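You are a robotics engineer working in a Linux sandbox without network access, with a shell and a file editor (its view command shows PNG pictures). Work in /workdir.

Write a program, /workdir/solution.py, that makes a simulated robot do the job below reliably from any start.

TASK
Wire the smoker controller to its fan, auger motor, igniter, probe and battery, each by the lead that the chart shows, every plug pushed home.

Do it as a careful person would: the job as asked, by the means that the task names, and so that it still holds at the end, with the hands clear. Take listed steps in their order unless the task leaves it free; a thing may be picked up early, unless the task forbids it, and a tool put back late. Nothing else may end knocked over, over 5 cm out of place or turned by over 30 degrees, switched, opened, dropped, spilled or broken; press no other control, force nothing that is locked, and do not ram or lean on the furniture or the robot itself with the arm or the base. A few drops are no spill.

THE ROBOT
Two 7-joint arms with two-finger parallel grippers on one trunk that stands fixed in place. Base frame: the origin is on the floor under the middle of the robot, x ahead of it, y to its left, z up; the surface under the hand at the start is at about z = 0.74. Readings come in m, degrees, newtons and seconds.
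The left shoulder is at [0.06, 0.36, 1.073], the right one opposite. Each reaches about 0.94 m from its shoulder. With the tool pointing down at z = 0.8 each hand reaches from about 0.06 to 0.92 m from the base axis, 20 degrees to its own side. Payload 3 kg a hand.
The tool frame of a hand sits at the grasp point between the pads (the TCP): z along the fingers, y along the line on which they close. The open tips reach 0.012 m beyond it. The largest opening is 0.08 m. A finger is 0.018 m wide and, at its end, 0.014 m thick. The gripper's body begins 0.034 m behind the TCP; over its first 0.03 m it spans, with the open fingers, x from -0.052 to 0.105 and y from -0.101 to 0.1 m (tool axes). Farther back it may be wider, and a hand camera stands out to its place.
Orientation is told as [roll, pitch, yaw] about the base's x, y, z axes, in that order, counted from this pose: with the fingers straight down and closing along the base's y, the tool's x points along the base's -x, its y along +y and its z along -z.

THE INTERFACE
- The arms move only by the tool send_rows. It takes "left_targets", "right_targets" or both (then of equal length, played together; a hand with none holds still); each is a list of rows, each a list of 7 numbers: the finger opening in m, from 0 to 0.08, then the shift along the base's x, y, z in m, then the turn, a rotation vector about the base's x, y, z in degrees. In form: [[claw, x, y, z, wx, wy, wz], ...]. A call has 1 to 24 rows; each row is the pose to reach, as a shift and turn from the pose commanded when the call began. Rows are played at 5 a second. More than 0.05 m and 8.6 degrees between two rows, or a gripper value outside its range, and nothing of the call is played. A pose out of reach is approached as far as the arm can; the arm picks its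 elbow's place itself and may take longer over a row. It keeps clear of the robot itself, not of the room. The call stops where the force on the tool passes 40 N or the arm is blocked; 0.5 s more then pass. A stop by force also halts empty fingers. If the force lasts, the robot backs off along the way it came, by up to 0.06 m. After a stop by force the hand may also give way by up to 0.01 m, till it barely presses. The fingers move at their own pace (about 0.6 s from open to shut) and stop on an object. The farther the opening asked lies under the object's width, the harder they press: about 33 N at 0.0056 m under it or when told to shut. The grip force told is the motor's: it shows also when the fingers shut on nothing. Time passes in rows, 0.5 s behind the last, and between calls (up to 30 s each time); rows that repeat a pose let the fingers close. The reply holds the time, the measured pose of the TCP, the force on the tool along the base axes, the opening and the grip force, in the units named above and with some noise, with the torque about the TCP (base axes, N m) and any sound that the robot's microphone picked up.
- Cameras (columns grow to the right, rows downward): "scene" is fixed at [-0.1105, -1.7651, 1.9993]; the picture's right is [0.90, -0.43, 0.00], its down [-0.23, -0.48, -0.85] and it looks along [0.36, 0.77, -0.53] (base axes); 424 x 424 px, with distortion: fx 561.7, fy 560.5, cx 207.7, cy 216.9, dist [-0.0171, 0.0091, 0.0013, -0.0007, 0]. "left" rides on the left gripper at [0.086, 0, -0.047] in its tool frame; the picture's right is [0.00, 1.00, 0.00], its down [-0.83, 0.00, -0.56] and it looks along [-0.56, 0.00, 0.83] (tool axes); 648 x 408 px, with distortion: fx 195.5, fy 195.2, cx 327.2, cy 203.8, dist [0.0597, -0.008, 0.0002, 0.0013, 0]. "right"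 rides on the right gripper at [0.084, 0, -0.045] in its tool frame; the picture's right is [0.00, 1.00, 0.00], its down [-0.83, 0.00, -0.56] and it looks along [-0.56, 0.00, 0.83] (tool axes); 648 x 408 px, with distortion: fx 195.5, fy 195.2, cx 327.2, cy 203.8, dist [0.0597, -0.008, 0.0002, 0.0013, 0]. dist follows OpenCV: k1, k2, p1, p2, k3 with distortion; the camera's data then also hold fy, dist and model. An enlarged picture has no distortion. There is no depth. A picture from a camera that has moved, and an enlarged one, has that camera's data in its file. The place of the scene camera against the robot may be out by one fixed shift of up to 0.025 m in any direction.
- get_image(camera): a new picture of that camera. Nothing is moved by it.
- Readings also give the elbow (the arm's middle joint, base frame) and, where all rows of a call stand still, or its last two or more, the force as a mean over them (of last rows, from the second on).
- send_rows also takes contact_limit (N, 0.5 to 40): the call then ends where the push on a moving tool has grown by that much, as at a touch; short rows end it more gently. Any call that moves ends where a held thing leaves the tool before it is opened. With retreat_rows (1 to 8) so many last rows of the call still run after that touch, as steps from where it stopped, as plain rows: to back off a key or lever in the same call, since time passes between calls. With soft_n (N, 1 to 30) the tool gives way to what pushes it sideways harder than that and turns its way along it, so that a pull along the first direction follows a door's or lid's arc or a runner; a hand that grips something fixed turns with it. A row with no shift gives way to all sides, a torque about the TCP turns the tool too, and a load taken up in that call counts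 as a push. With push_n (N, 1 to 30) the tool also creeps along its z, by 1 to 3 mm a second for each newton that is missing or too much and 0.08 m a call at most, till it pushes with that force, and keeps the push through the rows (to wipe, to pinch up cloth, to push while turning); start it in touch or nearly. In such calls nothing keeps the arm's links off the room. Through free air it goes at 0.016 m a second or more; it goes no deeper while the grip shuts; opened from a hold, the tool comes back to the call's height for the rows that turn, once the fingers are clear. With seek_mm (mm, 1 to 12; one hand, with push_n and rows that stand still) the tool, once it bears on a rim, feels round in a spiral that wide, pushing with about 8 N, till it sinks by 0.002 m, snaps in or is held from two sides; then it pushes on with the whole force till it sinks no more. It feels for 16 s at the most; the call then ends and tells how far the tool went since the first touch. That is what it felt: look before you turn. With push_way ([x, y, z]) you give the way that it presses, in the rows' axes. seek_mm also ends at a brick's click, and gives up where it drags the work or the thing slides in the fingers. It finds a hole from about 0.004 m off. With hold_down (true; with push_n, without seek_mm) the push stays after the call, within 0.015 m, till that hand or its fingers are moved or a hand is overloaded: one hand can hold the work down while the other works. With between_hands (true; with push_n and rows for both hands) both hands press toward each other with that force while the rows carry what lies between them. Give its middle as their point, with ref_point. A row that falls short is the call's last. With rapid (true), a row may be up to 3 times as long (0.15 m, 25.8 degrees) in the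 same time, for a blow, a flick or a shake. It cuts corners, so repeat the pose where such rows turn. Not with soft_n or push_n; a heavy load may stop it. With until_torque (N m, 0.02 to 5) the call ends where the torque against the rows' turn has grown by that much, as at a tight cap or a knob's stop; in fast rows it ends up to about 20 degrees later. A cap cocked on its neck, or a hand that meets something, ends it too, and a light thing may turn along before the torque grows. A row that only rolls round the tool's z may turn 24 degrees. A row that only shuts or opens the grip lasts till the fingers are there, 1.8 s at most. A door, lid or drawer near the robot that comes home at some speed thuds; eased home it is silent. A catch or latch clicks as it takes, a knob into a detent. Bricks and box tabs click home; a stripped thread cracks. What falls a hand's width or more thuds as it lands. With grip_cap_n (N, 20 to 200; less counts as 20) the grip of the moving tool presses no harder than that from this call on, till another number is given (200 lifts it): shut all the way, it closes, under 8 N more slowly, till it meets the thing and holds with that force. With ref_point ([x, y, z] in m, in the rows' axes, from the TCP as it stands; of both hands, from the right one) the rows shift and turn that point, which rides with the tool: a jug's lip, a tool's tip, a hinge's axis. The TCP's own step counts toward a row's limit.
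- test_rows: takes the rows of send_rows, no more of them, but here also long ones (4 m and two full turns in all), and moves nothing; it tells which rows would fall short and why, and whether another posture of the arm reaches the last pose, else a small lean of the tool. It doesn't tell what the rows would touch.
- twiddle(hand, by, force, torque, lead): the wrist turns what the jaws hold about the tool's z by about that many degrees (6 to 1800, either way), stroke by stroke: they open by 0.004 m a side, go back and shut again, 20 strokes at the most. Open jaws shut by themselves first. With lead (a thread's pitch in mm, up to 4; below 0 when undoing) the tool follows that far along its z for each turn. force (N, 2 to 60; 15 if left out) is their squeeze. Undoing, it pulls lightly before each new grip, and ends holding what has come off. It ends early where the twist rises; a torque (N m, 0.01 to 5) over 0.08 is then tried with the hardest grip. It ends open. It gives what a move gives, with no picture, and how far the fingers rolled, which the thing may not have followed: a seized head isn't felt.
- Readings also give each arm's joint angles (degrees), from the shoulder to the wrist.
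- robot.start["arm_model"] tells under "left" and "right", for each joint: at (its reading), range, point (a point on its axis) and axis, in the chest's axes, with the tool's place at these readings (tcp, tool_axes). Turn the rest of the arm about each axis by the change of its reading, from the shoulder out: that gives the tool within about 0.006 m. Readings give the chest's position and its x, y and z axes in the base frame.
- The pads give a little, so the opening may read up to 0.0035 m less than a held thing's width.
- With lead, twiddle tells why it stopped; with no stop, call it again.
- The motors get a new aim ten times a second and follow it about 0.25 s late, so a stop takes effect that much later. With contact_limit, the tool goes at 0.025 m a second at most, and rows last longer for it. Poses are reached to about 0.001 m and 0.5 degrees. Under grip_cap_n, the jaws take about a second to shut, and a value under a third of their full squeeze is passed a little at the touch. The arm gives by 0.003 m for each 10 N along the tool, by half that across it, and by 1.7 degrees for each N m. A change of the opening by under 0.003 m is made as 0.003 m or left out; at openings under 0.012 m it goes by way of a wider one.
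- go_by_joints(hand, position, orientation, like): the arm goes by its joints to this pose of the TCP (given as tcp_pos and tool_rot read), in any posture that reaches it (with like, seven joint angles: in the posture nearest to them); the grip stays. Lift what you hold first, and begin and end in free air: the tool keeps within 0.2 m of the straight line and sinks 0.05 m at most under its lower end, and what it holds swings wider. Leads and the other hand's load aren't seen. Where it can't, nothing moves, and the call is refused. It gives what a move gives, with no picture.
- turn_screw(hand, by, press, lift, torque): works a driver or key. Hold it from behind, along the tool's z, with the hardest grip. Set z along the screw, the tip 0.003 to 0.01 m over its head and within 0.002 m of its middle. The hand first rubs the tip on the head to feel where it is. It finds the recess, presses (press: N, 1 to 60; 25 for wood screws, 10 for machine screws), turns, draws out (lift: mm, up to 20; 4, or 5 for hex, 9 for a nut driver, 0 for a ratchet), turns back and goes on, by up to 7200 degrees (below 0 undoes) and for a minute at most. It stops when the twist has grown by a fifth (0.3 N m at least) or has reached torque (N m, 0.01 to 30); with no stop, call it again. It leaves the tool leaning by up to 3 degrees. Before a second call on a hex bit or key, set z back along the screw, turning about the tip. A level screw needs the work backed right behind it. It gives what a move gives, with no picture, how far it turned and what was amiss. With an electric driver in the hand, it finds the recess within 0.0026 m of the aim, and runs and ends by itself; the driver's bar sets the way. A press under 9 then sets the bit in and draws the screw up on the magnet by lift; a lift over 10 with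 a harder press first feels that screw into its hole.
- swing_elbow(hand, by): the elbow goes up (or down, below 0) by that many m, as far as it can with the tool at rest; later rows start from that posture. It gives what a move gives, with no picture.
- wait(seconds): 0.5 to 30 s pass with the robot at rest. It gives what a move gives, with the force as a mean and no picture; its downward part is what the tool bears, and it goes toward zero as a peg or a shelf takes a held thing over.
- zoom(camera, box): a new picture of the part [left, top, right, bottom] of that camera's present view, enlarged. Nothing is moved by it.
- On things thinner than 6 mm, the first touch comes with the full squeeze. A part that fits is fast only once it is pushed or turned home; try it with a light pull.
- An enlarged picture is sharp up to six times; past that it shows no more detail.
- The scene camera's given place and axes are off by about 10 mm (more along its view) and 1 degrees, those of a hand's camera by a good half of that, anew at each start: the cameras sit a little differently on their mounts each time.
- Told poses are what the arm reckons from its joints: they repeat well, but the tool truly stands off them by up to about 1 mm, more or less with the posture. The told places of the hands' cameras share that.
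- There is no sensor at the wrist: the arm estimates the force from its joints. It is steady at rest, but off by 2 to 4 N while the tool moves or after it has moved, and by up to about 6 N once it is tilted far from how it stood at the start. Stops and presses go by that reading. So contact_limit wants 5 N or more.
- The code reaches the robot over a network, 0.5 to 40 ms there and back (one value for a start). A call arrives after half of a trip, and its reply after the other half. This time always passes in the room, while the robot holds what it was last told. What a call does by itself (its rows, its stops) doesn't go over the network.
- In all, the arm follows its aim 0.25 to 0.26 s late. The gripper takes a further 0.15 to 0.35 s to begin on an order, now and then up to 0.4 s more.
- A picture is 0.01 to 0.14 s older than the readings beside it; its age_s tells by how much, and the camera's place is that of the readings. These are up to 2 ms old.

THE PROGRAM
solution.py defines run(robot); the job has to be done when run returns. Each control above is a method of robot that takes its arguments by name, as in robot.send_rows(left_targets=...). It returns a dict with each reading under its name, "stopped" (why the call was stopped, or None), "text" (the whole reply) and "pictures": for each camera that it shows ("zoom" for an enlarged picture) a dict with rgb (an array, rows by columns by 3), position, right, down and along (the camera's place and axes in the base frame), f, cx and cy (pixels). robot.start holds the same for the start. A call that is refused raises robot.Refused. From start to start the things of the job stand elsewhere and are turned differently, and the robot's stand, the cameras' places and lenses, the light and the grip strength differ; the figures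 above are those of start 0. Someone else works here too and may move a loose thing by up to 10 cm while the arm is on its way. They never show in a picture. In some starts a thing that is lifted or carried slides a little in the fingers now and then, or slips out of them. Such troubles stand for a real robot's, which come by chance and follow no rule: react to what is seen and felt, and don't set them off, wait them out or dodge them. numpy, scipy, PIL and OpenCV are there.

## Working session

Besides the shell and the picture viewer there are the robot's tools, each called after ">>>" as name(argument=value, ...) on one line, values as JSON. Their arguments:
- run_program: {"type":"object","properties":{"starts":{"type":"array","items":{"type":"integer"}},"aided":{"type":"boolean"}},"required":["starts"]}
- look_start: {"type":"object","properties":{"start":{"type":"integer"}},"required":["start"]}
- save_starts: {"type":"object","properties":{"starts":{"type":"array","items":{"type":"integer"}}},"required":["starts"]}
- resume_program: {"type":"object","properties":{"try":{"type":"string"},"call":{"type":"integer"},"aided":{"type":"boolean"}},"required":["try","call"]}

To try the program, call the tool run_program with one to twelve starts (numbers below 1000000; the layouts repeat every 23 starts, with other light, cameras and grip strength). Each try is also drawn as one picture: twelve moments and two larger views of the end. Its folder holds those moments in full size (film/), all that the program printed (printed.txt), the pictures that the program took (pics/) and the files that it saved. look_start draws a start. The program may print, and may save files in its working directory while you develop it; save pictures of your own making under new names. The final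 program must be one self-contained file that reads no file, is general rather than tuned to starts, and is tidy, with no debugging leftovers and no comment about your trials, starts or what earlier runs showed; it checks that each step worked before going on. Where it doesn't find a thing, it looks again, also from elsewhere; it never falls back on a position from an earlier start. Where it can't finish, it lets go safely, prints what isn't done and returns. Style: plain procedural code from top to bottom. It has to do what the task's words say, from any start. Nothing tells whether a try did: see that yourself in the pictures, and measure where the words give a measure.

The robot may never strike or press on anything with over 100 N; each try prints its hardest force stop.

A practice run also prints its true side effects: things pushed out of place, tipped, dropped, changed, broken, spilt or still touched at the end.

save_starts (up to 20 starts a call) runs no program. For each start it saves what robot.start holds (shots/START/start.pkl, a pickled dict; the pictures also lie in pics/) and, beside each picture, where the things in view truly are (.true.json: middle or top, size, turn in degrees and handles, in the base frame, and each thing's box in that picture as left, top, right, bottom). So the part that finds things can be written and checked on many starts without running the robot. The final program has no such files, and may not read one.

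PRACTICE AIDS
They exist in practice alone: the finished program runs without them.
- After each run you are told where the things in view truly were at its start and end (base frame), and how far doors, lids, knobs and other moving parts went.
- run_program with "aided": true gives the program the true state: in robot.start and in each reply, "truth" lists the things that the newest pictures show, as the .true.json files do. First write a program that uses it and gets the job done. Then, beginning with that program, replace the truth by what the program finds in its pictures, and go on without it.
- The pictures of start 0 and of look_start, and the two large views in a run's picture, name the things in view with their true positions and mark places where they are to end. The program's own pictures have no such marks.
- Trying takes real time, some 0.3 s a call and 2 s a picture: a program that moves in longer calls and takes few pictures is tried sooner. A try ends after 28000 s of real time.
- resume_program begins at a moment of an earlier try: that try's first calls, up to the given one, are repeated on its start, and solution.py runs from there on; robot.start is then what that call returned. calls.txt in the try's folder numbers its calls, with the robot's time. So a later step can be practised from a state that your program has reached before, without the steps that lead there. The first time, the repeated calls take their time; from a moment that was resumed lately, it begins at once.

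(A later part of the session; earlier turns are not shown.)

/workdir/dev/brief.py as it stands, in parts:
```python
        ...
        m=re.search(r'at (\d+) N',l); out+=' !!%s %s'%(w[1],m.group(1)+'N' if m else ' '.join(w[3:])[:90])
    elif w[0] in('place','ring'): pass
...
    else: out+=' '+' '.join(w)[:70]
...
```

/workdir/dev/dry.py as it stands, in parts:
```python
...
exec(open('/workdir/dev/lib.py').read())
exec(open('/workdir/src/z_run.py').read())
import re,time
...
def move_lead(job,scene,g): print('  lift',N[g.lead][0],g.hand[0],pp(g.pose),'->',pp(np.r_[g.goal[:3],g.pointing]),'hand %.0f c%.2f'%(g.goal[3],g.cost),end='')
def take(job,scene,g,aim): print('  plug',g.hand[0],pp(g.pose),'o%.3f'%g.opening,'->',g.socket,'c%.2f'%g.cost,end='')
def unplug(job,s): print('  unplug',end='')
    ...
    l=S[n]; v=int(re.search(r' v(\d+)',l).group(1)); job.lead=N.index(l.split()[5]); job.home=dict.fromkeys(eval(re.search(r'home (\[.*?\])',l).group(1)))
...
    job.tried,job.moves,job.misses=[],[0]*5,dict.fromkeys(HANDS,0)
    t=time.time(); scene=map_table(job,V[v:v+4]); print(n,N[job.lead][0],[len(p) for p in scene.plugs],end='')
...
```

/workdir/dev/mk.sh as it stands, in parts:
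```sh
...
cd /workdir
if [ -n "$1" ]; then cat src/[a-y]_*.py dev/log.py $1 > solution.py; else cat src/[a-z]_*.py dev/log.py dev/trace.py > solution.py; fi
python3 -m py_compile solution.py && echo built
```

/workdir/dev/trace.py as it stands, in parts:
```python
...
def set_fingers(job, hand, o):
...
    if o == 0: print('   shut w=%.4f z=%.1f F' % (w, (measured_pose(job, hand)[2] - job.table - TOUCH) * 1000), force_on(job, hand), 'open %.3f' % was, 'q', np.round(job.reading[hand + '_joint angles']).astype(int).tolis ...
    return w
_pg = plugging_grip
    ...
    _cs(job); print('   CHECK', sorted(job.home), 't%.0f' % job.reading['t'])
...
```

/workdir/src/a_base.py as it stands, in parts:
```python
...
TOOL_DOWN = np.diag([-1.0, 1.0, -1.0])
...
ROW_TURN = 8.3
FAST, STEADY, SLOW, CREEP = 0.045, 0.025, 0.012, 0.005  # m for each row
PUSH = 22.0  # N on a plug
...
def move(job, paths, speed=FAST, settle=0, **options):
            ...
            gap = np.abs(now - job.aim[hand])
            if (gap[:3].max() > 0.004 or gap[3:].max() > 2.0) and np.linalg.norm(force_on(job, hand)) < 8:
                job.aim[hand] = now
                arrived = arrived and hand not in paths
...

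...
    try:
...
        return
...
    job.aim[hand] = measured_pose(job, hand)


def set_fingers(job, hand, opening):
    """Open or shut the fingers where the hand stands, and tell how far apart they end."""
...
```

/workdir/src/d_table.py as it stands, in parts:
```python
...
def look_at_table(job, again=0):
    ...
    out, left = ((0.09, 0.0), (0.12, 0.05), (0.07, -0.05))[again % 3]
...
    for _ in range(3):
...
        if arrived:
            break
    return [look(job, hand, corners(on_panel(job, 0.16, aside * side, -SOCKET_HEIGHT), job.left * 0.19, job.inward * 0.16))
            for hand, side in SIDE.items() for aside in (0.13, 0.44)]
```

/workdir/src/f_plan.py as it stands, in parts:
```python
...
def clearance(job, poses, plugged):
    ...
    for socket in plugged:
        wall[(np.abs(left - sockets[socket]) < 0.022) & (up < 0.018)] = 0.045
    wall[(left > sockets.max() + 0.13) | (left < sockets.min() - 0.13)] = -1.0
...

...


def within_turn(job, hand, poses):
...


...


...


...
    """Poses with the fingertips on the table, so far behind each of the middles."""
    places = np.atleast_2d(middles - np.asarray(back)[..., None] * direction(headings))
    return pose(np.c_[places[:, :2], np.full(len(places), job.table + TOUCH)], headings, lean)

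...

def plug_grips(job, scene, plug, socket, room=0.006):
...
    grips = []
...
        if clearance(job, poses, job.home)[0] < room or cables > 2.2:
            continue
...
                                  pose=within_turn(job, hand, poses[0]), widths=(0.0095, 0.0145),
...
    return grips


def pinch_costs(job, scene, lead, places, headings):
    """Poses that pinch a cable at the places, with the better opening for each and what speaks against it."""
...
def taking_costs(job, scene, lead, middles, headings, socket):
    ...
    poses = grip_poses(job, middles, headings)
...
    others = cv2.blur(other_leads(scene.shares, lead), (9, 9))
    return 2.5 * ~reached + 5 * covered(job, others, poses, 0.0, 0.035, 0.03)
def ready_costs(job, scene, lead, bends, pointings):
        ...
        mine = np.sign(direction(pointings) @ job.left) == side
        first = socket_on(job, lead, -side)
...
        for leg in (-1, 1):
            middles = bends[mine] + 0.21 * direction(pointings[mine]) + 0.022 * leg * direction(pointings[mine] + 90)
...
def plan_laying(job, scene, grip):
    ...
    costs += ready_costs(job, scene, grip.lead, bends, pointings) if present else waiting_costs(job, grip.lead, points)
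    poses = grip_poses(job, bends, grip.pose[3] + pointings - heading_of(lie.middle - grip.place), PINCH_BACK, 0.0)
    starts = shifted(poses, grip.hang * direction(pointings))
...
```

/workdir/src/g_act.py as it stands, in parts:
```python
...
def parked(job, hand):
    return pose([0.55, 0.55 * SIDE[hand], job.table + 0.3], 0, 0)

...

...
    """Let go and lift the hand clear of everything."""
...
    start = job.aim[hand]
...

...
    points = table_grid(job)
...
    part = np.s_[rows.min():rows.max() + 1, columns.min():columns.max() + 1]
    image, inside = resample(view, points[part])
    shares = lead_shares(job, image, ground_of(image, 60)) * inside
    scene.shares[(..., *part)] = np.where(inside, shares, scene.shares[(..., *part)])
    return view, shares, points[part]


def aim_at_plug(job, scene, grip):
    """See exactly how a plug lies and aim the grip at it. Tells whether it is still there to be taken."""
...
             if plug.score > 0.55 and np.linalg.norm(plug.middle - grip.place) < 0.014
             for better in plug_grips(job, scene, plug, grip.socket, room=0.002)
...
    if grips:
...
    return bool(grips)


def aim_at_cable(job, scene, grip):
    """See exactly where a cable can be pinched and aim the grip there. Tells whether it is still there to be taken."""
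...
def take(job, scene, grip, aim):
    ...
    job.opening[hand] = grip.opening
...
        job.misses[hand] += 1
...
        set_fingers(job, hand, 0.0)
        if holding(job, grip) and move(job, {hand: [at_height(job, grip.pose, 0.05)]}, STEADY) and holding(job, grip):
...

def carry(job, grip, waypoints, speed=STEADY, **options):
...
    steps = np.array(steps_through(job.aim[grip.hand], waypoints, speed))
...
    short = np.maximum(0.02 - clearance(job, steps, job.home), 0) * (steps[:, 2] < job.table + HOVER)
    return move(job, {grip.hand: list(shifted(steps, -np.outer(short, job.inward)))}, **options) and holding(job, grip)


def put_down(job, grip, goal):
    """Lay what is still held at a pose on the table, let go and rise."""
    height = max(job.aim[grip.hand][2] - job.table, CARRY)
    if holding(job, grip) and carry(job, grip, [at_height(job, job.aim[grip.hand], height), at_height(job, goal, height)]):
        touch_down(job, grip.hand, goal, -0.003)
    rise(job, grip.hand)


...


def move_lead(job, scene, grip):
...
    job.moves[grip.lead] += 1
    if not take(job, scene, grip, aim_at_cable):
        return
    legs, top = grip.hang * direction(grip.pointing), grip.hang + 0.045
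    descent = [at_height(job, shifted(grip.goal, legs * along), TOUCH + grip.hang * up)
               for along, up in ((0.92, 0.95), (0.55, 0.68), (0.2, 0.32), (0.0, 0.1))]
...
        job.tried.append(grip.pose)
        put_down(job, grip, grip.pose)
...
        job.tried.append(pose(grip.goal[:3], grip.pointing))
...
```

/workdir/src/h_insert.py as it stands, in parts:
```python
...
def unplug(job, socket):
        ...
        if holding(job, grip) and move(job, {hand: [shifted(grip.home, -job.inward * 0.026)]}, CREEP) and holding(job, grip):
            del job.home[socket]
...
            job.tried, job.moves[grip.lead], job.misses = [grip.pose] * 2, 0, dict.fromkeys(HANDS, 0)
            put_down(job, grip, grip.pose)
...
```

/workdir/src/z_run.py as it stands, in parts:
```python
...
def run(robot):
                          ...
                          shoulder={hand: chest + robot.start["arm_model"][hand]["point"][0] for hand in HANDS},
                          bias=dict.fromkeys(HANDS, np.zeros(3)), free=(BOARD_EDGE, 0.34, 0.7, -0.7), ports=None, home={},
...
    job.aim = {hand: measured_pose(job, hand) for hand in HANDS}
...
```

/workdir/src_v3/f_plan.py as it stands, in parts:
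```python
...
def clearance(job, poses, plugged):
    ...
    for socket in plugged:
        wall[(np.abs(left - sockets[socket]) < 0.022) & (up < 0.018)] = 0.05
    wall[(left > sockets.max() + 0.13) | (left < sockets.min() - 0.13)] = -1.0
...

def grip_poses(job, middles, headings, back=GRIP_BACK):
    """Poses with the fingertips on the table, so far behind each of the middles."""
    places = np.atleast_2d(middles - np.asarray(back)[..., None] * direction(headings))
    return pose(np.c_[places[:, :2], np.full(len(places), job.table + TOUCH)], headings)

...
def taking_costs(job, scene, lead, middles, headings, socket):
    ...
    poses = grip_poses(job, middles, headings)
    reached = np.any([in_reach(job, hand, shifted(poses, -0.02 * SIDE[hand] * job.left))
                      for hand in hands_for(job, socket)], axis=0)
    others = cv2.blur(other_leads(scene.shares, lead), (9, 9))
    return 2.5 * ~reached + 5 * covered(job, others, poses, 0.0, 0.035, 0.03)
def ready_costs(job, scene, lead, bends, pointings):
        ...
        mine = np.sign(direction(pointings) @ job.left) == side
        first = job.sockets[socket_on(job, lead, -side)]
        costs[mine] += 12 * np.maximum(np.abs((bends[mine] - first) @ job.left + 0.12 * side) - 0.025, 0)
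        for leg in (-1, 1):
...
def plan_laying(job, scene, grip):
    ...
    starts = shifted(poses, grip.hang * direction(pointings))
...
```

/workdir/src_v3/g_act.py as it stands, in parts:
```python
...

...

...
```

```bash
cd /workdir; python3 - <<'EOF'
import re
def sub(f,a,b,n=1):
    s=open('src/'+f).read(); assert s.count(a)>=1,(f,a); assert n!=1 or s.count(a)==1,(f,a,s.count(a)); open('src/'+f,'w').write(s.replace(a,b))
# ---- base
sub('a_base.py','''ROW_TURN = 8.3
''','''POSTURE = [0.0, 15.0, 0.0, 115.0, 0.0, 70.0, 0.0]  # joint angles with the elbow up and the wrist unwound
REACH = 0.795  # from shoulder to wrist
ROW_TURN = 8.3
''')
sub('a_base.py','''def set_fingers(job, hand, opening):''','''def unwind(job, hand, goal):
    """Take an arm to a high pose by its joints, which brings it back to its usual posture."""
    move(job, {hand: [shifted(job.aim[hand], UP * max(goal[2] - job.aim[hand][2], 0.0))]})
    turn = Rotation.from_matrix(tool_axes(*goal[3:]) @ TOOL_DOWN).as_euler("xyz", degrees=True)
    try:
        job.reading = listen(job, job.robot.go_by_joints(hand=hand, position=goal[:3].tolist(),
                                                         orientation=turn.tolist(), like=POSTURE))
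    except job.robot.Refused:
        return
    job.aim[hand] = goal
    job.aim[hand] = measured_pose(job, hand)


def set_fingers(job, hand, opening):''')
# ---- survey
sub('d_table.py','''    for _ in range(3):
        if move(job, {hand: [pose(on_panel(job, out, left + 0.24 * side, 0.19), job.ahead, -20)]
                      for hand, side in SIDE.items()}, settle=1):
            break
''','''    goals = {hand: pose(on_panel(job, out, left + 0.24 * side, 0.19), job.ahead, -20) for hand, side in SIDE.items()}
    for _ in range(3):
        arrived = move(job, {hand: [goal] for hand, goal in goals.items()}, settle=1)
        for hand, goal in goals.items():
            if np.abs(job.reading[hand + "_joint angles"])[[2, 4]].max() > 50:
                unwind(job, hand, goal)
        if arrived:
            break
''')
# ---- plan
s=open('src/f_plan.py').read()
a=s.index('def within_turn'); b=s.index('def grip_poses')
s=s[:a]+'''def wrist_turn(job, hand, poses):
    """How far poses head outwards from the line of the arm, counted the way round that the wrist can turn."""
    return wrap(SIDE[hand] * (poses[..., 3] - heading_of(poses[..., :3] - job.shoulder[hand])) + 28) - 28


def within_turn(job, hand, poses):
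    """The poses with their headings counted that way round."""
    heading = heading_of(poses[..., :3] - job.shoulder[hand]) + SIDE[hand] * wrist_turn(job, hand, poses)
    return pose(poses[..., :3], heading, poses[..., 4])


def arm_line(job, hand, poses):
    """The way from the shoulder to the wrist."""
    return poses[..., :3] - 0.207 * tool_axes(*poses[..., 3:].T)[..., 2] - job.shoulder[hand]


def in_reach(job, hand, poses, most_turn=105):
    turn = wrist_turn(job, hand, poses)
    return (np.linalg.norm(arm_line(job, hand, poses), axis=-1) < REACH) & (turn > -175) & (turn < most_turn)


'''+s[b:]
a=s.index('def plug_grips'); b=s.index('def pinch_costs')
s=s[:a]+'''def plug_grips(job, scene, plug, socket, room=0.006):
    """The ways to take a plug to a socket, with what speaks against each. Fingers that shut askew turn it straight."""
    grips = []
    for skew in (0, -12, 12, -24, 24):
        poses = grip_poses(job, plug.middle - 0.006 * direction(plug.heading), plug.heading + skew, GRIP_BACK - 0.006)
        opening = PLUG_OPENING + 0.0003 * abs(skew)
        cables = clutter(job, scene, plug.lead, poses, opening + 0.002)[0]
        if clearance(job, poses, job.home)[0] < room or cables > 2.2:
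            continue
        cost = 1.5 * cables + 0.6 * tried_before(job, poses)[0] + 0.0005 * skew ** 2
        grips += [SimpleNamespace(hand=hand, lead=plug.lead, socket=socket, place=plug.middle, opening=opening,
                                  pose=within_turn(job, hand, poses[0]), widths=(0.0095, 0.0145),
                                  cost=cost + 0.1 * (SIDE[hand] * poses[0, 1] < 0) + 0.3 * job.misses[hand]
                                  + 0.02 * max(wrist_turn(job, hand, poses[0]) - 100, 0))
                  for hand in hands_for(job, socket) if in_reach(job, hand, poses, 130)[0]]
    return grips


'''+s[b:]
open('src/f_plan.py','w').write(s)
sub('f_plan.py','''def grip_poses(job, middles, headings, back=GRIP_BACK):''','''def grip_poses(job, middles, headings, back=GRIP_BACK, lean=LEAN):''')
sub('f_plan.py','''job.table + TOUCH)], headings)''','''job.table + TOUCH)], headings, lean)''')
sub('f_plan.py','''(up < 0.018)] = 0.05''','''(up < 0.018)] = 0.045''')
sub('f_plan.py','''    reached = np.any([in_reach(job, hand, shifted(poses, -0.02 * SIDE[hand] * job.left))
                      for hand in hands_for(job, socket)], axis=0)
''','''    reached = np.any([in_reach(job, hand, shifted(poses, -0.02 * SIDE[hand] * job.left), 140)
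                      for hand in hands_for(job, socket)], axis=0) & (clearance(job, poses, job.home) > 0.012)
''')
sub('f_plan.py','''        first = job.sockets[socket_on(job, lead, -side)]
        costs[mine] += 12 * np.maximum(np.abs((bends[mine] - first) @ job.left + 0.12 * side) - 0.025, 0)
''','''        first = socket_on(job, lead, -side)
        costs[mine] += (12 * np.maximum(np.abs((bends[mine] - job.sockets[first]) @ job.left + 0.12 * side) - 0.025, 0)
                        + 1.2 * job.unplugged.count(first))
''')
sub('f_plan.py','''heading_of(lie.middle - grip.place), PINCH_BACK)''','''heading_of(lie.middle - grip.place), PINCH_BACK, 0.0)''')
# ---- act
s=open('src/g_act.py').read()
a=s.index('def close_look'); b=s.index('def aim_at_cable')
s=s[:a]+'''def close_look(job, scene, hand, place):
    """Renew the map around a place from the hand above it. Gives the view, and that part of the map."""
    view = look(job, hand, corners(place, job.left * 0.066, job.inward * 0.066))
    points = table_grid(job)
    rows, columns = np.nonzero(np.abs(points - place)[..., :2].max(axis=2) < 0.06)
    part = np.s_[rows.min():rows.max() + 1, columns.min():columns.max() + 1]
    image, inside = resample(view, points[part])
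    shares = lead_shares(job, image, ground_of(image, 60)) * inside
    scene.shares[(..., *part)] = np.where(inside, shares, scene.shares[(..., *part)])
    return view, shares, points[part]


def aim_at_plug(job, scene, grip):
    """See exactly how a plug lies and aim the grip at it. Tells whether it is still there to be taken."""
    view, shares, points = close_look(job, scene, grip.hand, grip.place)
    grips = [better for plug in find_plugs(job, view, shares, grip.lead, points)
             if plug.score > 0.55 and np.linalg.norm(plug.middle - grip.place) < 0.014
             for better in plug_grips(job, scene, plug, grip.socket, room=0.002)
             if better.hand == grip.hand and abs(better.pose[3] - grip.pose[3]) < 35]
    if grips:
        best = min(grips, key=lambda better: better.cost)
        grip.pose, job.opening[grip.hand] = best.pose, best.opening
    return bool(grips)


'''+s[b:]
a=s.index('def carry'); 
s=s[:a]+'''def carry(job, grip, waypoints, speed=STEADY, **options):
    """Take what is held through the waypoints, kept within reach and off the panel. Tells whether it still holds."""
    steps = np.array(steps_through(job.aim[grip.hand], waypoints, speed))
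    arm = arm_line(job, grip.hand, steps)
    steps = shifted(steps, -unit(arm) * np.maximum(np.linalg.norm(arm, axis=1, keepdims=True) - REACH, 0))
    short = np.maximum(0.02 - clearance(job, steps, job.home), 0) * (steps[:, 2] < job.table + HOVER)
    return move(job, {grip.hand: list(shifted(steps, -np.outer(short, job.inward)))}, **options) and holding(job, grip)


def put_down(job, grip, goal):
    """Lay what is still held at a pose on the table, let go and rise."""
    height = max(job.aim[grip.hand][2] - job.table, CARRY)
    if holding(job, grip) and carry(job, grip, [at_height(job, job.aim[grip.hand], height), at_height(job, goal, height)]):
        touch_down(job, grip.hand, goal, -0.003)
    rise(job, grip.hand)


def shake_off(job, hand):
    """Tip a hand well inside the table's edges, so that a cable that has caught on a finger slides off."""
    place = on_panel(job, 0.13, np.clip(panel_place(job, job.aim[hand][:3])[1], -0.4, 0.4), HOVER - SOCKET_HEIGHT)
    heading = job.ahead - 90 * SIDE[hand]
    move(job, {hand: [pose(place, heading, 0.0), pose(place, heading, 62.0)]}, STEADY, settle=3)


def move_lead(job, scene, grip):
    """Lift a loose lead until it hangs free, lay it down with its legs trailing, and see that it has left the hand."""
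    job.moves[grip.lead] += 1
    if not take(job, scene, grip, aim_at_cable):
        return
    legs, top = grip.hang * direction(grip.pointing), grip.hang + 0.045
    descent = [at_height(job, shifted(grip.goal, legs * along), TOUCH + grip.hang * up)
               for along, up in ((0.92, 0.95), (0.55, 0.68), (0.2, 0.32), (0.0, 0.1))]
    if not carry(job, grip, [at_height(job, pose(grip.pose[:3], grip.pose[3], 0.0), top)], contact_limit=12):
        job.tried.append(grip.pose)
        put_down(job, grip, grip.pose)
    elif carry(job, grip, [at_height(job, shifted(grip.goal, legs), top)], 0.035) and carry(job, grip, descent):
        touch_down(job, grip.hand, grip.goal, -0.003)
        job.tried.append(pose(grip.goal[:3], grip.pointing))
        rise(job, grip.hand, 0.04)
        _, shares, points = close_look(job, scene, grip.hand, grip.goal[:3])
        if (np.linalg.norm(cable_points(shares[grip.lead], points) - grip.goal[:3], axis=1) < 0.03).sum() > 8:
            return
    else:
        put_down(job, grip, grip.goal)
    shake_off(job, grip.hand)


'''
open('src/g_act.py','w').write(s)
sub('g_act.py','close_look(job, scene, grip)\n    seen','close_look(job, scene, grip.hand, grip.place)\n    seen')
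sub('g_act.py','''def rise(job, hand):
    """Let go and lift the hand clear of everything."""
    set_fingers(job, hand, max(job.opening[hand], PLUG_OPENING + 0.002))''','''def rise(job, hand, opening=PLUG_OPENING + 0.002):
    """Let go and lift the hand clear of everything."""
    set_fingers(job, hand, max(job.opening[hand], opening))''')
sub('g_act.py','''    if hover_over(job, hand, grip.pose) and aim(job, scene, grip) and touch_down(job, hand, grip.pose, 0.0012):
''','''    if not hover_over(job, hand, grip.pose):
        job.misses[hand] += 1
    elif aim(job, scene, grip) and touch_down(job, hand, grip.pose, 0.0012):
''')
sub('h_insert.py','''            del job.home[socket]
''','''            del job.home[socket]
            job.unplugged.append(socket)
''')
sub('z_run.py','''home={})''','''home={},
                          unplugged=[])''')
# ---- trace
s=open('dev/trace.py').read()
s+='''_uw = unwind
def unwind(job, hand, goal):
    q, t = np.round(job.reading[hand + '_joint angles']), job.reading['t']; _uw(job, hand, goal)
    print('   UNWIND', hand[0], q.astype(int).tolist(), '->', np.round(job.reading[hand + '_joint angles']).astype(int).tolist(), 'dt %.1f' % (job.reading['t'] - t), np.round(job.aim[hand] - goal, 3))
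_so = shake_off
def shake_off(job, hand):
    print('   SHAKE', hand[0], '#%d v%d' % (NCALL[0], len(LOG))); return _so(job, hand)
'''
s=s.replace("force_on(job, hand))\n    return w","force_on(job, hand), 'open %.3f' % was, 'q', np.round(job.reading[hand + '_joint angles']).astype(int).tolist())\n    return w").replace("    w = _sf(job, hand, o)","    was = job.opening[hand]; w = _sf(job, hand, o)")
open('dev/trace.py','w').write(s)
s=open('dev/brief.py').read()
s=s.replace("    elif w[0] in('place','ring'): pass","    elif w[0] in('place','ring'): pass\n    elif w[0]=='UNWIND': out+=' U'+w[1]")
open('dev/brief.py','w').write(s)
s=open('dev/dry.py').read()
s=s.replace("    job.tried,job.moves","    job.unplugged=[]\n    job.tried,job.moves").replace("'->',g.socket,","'o%.3f'%g.opening,'->',g.socket,")
open('dev/dry.py','w').write(s)
EOF
dev/mk.sh; python3 dev/dry.py 016_start8 "[2,3,4,6,7,8]"; python3 dev/dry.py 016_start12 "[6,7,8]";  python3 dev/dry.py 016_start17 "[15,16,23,31,36]"; python3 dev/dry.py 016_start6 "[12,13,14]"
```

```text
built
2 o [2, 2, 2, 2, 2] d11.84  lift o l (0.112 -0.034 h-13) -> (0.196 +0.452 h-90) hand 9 c0.79  2.9s
3 o [2, 2, 2, 2, 2] d0.00  plug l (0.179 +0.257 h-92) o0.022 -> 5 c0.00  2.1s
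4 o [1, 2, 2, 2, 2] d0.00  plug l (0.233 +0.262 h-91) o0.022 -> 0 c0.00  1.8s
6 r [0, 2, 2, 2, 2] dinf  lift r r (0.074 -0.568 h6) -> (0.196 -0.088 h90) hand 7 c0.46  1.9s
7 r [0, 2, 2, 2, 2] d0.11  plug r (0.182 +0.106 h100) o0.022 -> 1 c0.11  1.6s
8 r [0, 1, 2, 2, 2] d0.33  plug l (0.223 +0.105 h75) o0.029 -> 6 c0.33  1.4s
6 r [0, 2, 2, 2, 2] d7.63  lift r r (0.180 -0.468 h-10) -> (0.192 -0.084 h90) hand -12 c0.43  2.6s
7 r [0, 2, 2, 2, 2] d0.10  plug r (0.158 +0.093 h98) o0.022 -> 1 c0.10  1.8s
8 r [0, 2, 2, 2, 2] d0.10  plug r (0.153 +0.069 h98) o0.022 -> 1 c0.10  1.9s
15 g [0, 0, 0, 2, 2] dinf  lift g l (0.186 +0.372 h-7) -> (0.196 -0.364 h90) hand 10 c0.88  1.1s
16 g [0, 0, 0, 2, 2] d0.07  plug r (0.121 -0.205 h74) o0.026 -> 8 c0.07  0.9s
23 g [0, 0, 0, 1, 2] d0.71  plug l (0.214 -0.252 h74) o0.029 -> 2 c0.71  0.6s
31 g [0, 0, 0, 1, 2] d0.39  plug l (0.144 -0.171 h58) o0.029 -> 2 c0.39  0.7s
36 g [0, 0, 0, 1, 2] d0.39  plug l (0.165 -0.185 h65) o0.029 -> 2 c0.39  0.6s
12 g [0, 0, 0, 2, 2] dinf  lift g l (0.098 +0.393 h21) -> (0.196 -0.344 h90) hand -7 c1.50  1.2s
13 g [0, 0, 0, 2, 2] d0.02  plug r (0.133 -0.244 h79) o0.022 -> 8 c0.02  0.9s
14 g [0, 0, 0, 1, 2] d0.24  plug l (0.184 -0.219 h65) o0.026 -> 2 c0.24  1.0s
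```

```bash
cd /workdir; python3 - <<'EOF'
s=open('src/g_act.py').read()
a=s.index("    grips = [better for plug"); b=s.index("    if grips:\n        best")
s=s[:a]+'''    near = [plug for plug in find_plugs(job, view, shares, grip.lead, points)
            if plug.score > 0.55 and np.linalg.norm(plug.middle - grip.place) < 0.014]
    grips = near and [better for better in plug_grips(job, scene, max(near, key=lambda plug: plug.score), grip.socket, 0.002)
                      if better.hand == grip.hand and abs(better.pose[3] - grip.pose[3]) < 35]
'''+s[b:]
open('src/g_act.py','w').write(s)
EOF
python3 dev/state.py 016_start4 > dev/x21.py; cat >> dev/x21.py <<'EOF'
np.set_printoptions(precision=3, suppress=True, linewidth=200)
def run(robot):
    job=restore(robot,[],0)
    def q(t): print(t,'t%.1f'%job.reading['t'],[np.round(job.reading[h+'_joint angles']).astype(int).tolist() for h in HANDS],job.aim['left'])
    q('start')
    global unwind
    _u=unwind
    def unwind(job,hand,goal):
        q('before'); _u(job,hand,goal); q('after'); print(job.reading['text'][:300])
    look_at_table(job); q('survey')
    move(job,{'left':[pose([0.58,0.3,0.92],135,24)],'right':[parked(job,'right')]}); q('wound')
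    look_at_table(job); q('survey')
    move(job,{'left':[pose([0.58,0.0,0.92],90,24)],'right':[parked(job,'right')]}); q('wound')
    look_at_table(job); q('survey')
    shake_off(job,'left'); q('shake')
    look_at_table(job); q('survey')
    shake_off(job,'right'); q('shake')
    look_at_table(job); q('survey')
EOF
dev/mk.sh dev/x21.py
```

```text
built
```

>>> resume_program(try="016_start4", call=83)

```text
start 4: the program ran to its end; ended at 166 s after 36 calls; force stops 0; side effects: none; picture: runs/019_start4/film.png
truly, at the start (base frame, m): orange lead middle [0.618, -0.073, 0.742]; orange plug middle [0.592, -0.19, 0.746], turned 53.0 degrees; orange plug middle [0.636, -0.191, 0.746], turned 173.0 degrees; red lead middle [0.67, 0.194, 0.742]; red plug middle [0.609, 0.298, 0.746], turned 177.0 degrees; red plug middle [0.651, 0.313, 0.746], turned 79.0 degrees; purple lead middle [0.653, -0.234, 0.742]; purple plug middle [0.621, -0.353, 0.746], turned 34.0 degrees; purple plug middle [0.664, -0.345, 0.746], turned -175.0 degrees; green lead middle [0.72, 0.309, 0.742]; green plug middle [0.652, 0.408, 0.746], turned 76.0 degrees; green plug middle [0.693, 0.425, 0.746], turned 44.0 degrees; white lead middle [0.754, -0.018, 0.742]; white plug middle [0.709, 0.085, 0.746], turned 107.0 degrees; white plug middle [0.749, 0.105, 0.746], turned 91.0 degrees
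truly, at the end (base frame, m): orange lead middle [0.591, 0.421, 0.746]; orange plug middle [0.556, 0.306, 0.747], turned 1.0 degrees; orange plug middle [0.617, 0.303, 0.747], turned 168.0 degrees; red lead middle [0.708, -0.407, 0.743]; red plug middle [0.69, -0.291, 0.747], turned 147.0 degrees; red plug middle [0.733, -0.289, 0.747], turned 15.0 degrees; purple lead middle [0.653, -0.234, 0.742]; purple plug middle [0.621, -0.353, 0.746], turned 34.0 degrees; purple plug middle [0.664, -0.345, 0.746], turned -175.0 degrees; green lead middle [0.676, 0.516, 0.743]; green plug middle [0.58, 0.595, 0.747], turned 173.0 degrees; green plug middle [0.622, 0.619, 0.747], turned 173.0 degrees; white lead middle [0.754, -0.018, 0.742]; white plug middle [0.709, 0.084, 0.746], turned 40.0 degrees; white plug middle [0.749, 0.105, 0.746], turned 91.0 degrees; wiring chart middle [1.075, 0.117, 0.873], turned -84.0 degrees
start t120.7 [[6, 28, -36, 110, -130, -33, 119], [-101, 2, 86, 124, -4, 58, -14]] [ 0.597  0.506  0.919  0.959 24.    -0.091]
before t121.6 [[7, 28, -36, 110, -131, -32, 119], [-86, 11, 77, 121, -14, 62, -2]] [ 0.597  0.503  0.919  1.063 24.101  0.365]
after t126.8 [[6, 35, 0, 80, 2, 85, 5], [-86, 11, 77, 121, -13, 61, -2]] [  0.699   0.291   0.976   0.034 -20.     -0.094]
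t: 126.8
left_tcp_pos: [0.6991, 0.2907, 0.9756]
left_tool_rot: [-0.1, 20.0, 0.0]
left_wrist_force: [-1.0, 1.4, -0.8]
left_wrist_torque: [-0.12, -0.17, 0.06]
left_width: 0.0239
left_gripper_force: 0.1
left_joint angles: [5.5, 34.6, 0.0, 80.2, 2.0, 85.2, 5.0]
left_elbow: [0.3058, 0.336, 1.286]
right_t
before t126.8 [[6, 35, 0, 80, 2, 85, 5], [-86, 11, 77, 121, -13, 61, -2]] [  0.699   0.291   0.976   0.034 -20.     -0.094]
after t130.9 [[6, 35, 0, 80, 2, 85, 5], [10, 38, 6, 75, 2, 87, 15]] [  0.699   0.291   0.976   0.034 -20.     -0.094]
t: 130.9
left_tcp_pos: [0.6992, 0.2912, 0.9755]
left_tool_rot: [-0.1, 20.0, 0.0]
left_wrist_force: [-0.4, 2.1, -0.2]
left_wrist_torque: [-0.25, -0.17, 0.24]
left_width: 0.0239
left_gripper_force: 0.0
left_joint angles: [5.5, 34.6, 0.0, 80.2, 2.0, 85.1, 5.1]
left_elbow: [0.3058, 0.336, 1.286]
right_t
survey t131.8 [[6, 35, 0, 80, 2, 85, 5], [10, 38, 6, 75, 2, 87, 14]] [  0.699   0.291   0.976  -0.158 -20.      0.   ]
wound t136.2 [[77, 51, -75, 114, 34, 74, 119], [-12, -2, -9, 126, 0, 56, -21]] [  0.58   0.3    0.92 135.    24.     0.  ]
survey t140.5 [[36, 42, -43, 80, 26, 89, -9], [9, 38, 6, 74, 2, 87, 14]] [  0.699   0.291   0.976  -0.158 -20.      0.   ]
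wound t143.8 [[88, 55, -63, 92, 28, 74, 110], [-12, -2, -9, 125, 0, 57, -21]] [ 0.58  0.    0.92 90.   24.    0.  ]
survey t147.1 [[36, 42, -43, 79, 26, 90, -9], [9, 38, 6, 75, 1, 87, 14]] [  0.699   0.291   0.976  -0.158 -20.      0.   ]
shake t152.8 [[4, 31, -15, 108, 70, 80, -139], [9, 38, 6, 75, 1, 87, 14]] [  0.659   0.291   0.92  -90.158  62.      0.   ]
survey t156.7 [[33, 40, -38, 80, 23, 88, -7], [9, 38, 6, 75, 1, 87, 14]] [  0.699   0.291   0.976  -0.158 -20.      0.   ]
shake t162.4 [[33, 40, -38, 80, 23, 88, -7], [-42, 40, 50, 113, 46, 48, -124]] [  0.699   0.291   0.976  -0.158 -20.      0.   ]
survey t166.4 [[33, 40, -38, 80, 23, 88, -7], [12, 38, 2, 75, 4, 87, 13]] [  0.699   0.291   0.976  -0.158 -20.      0.   ]
```

```bash
cd /workdir; sed -i 's/return pose(\[0.55, 0.55 \* SIDE\[hand\], job.table + 0.3\], 0, 0)/return pose([0.63, 0.58 * SIDE[hand], job.table + 0.27], 0, 0)/' src/g_act.py; grep -n "0.63, 0.58" src/g_act.py; dev/mk.sh; rm -rf src_v4; cp -r src src_v4
```

```text
8:    return pose([0.63, 0.58 * SIDE[hand], job.table + 0.27], 0, 0)
built
```

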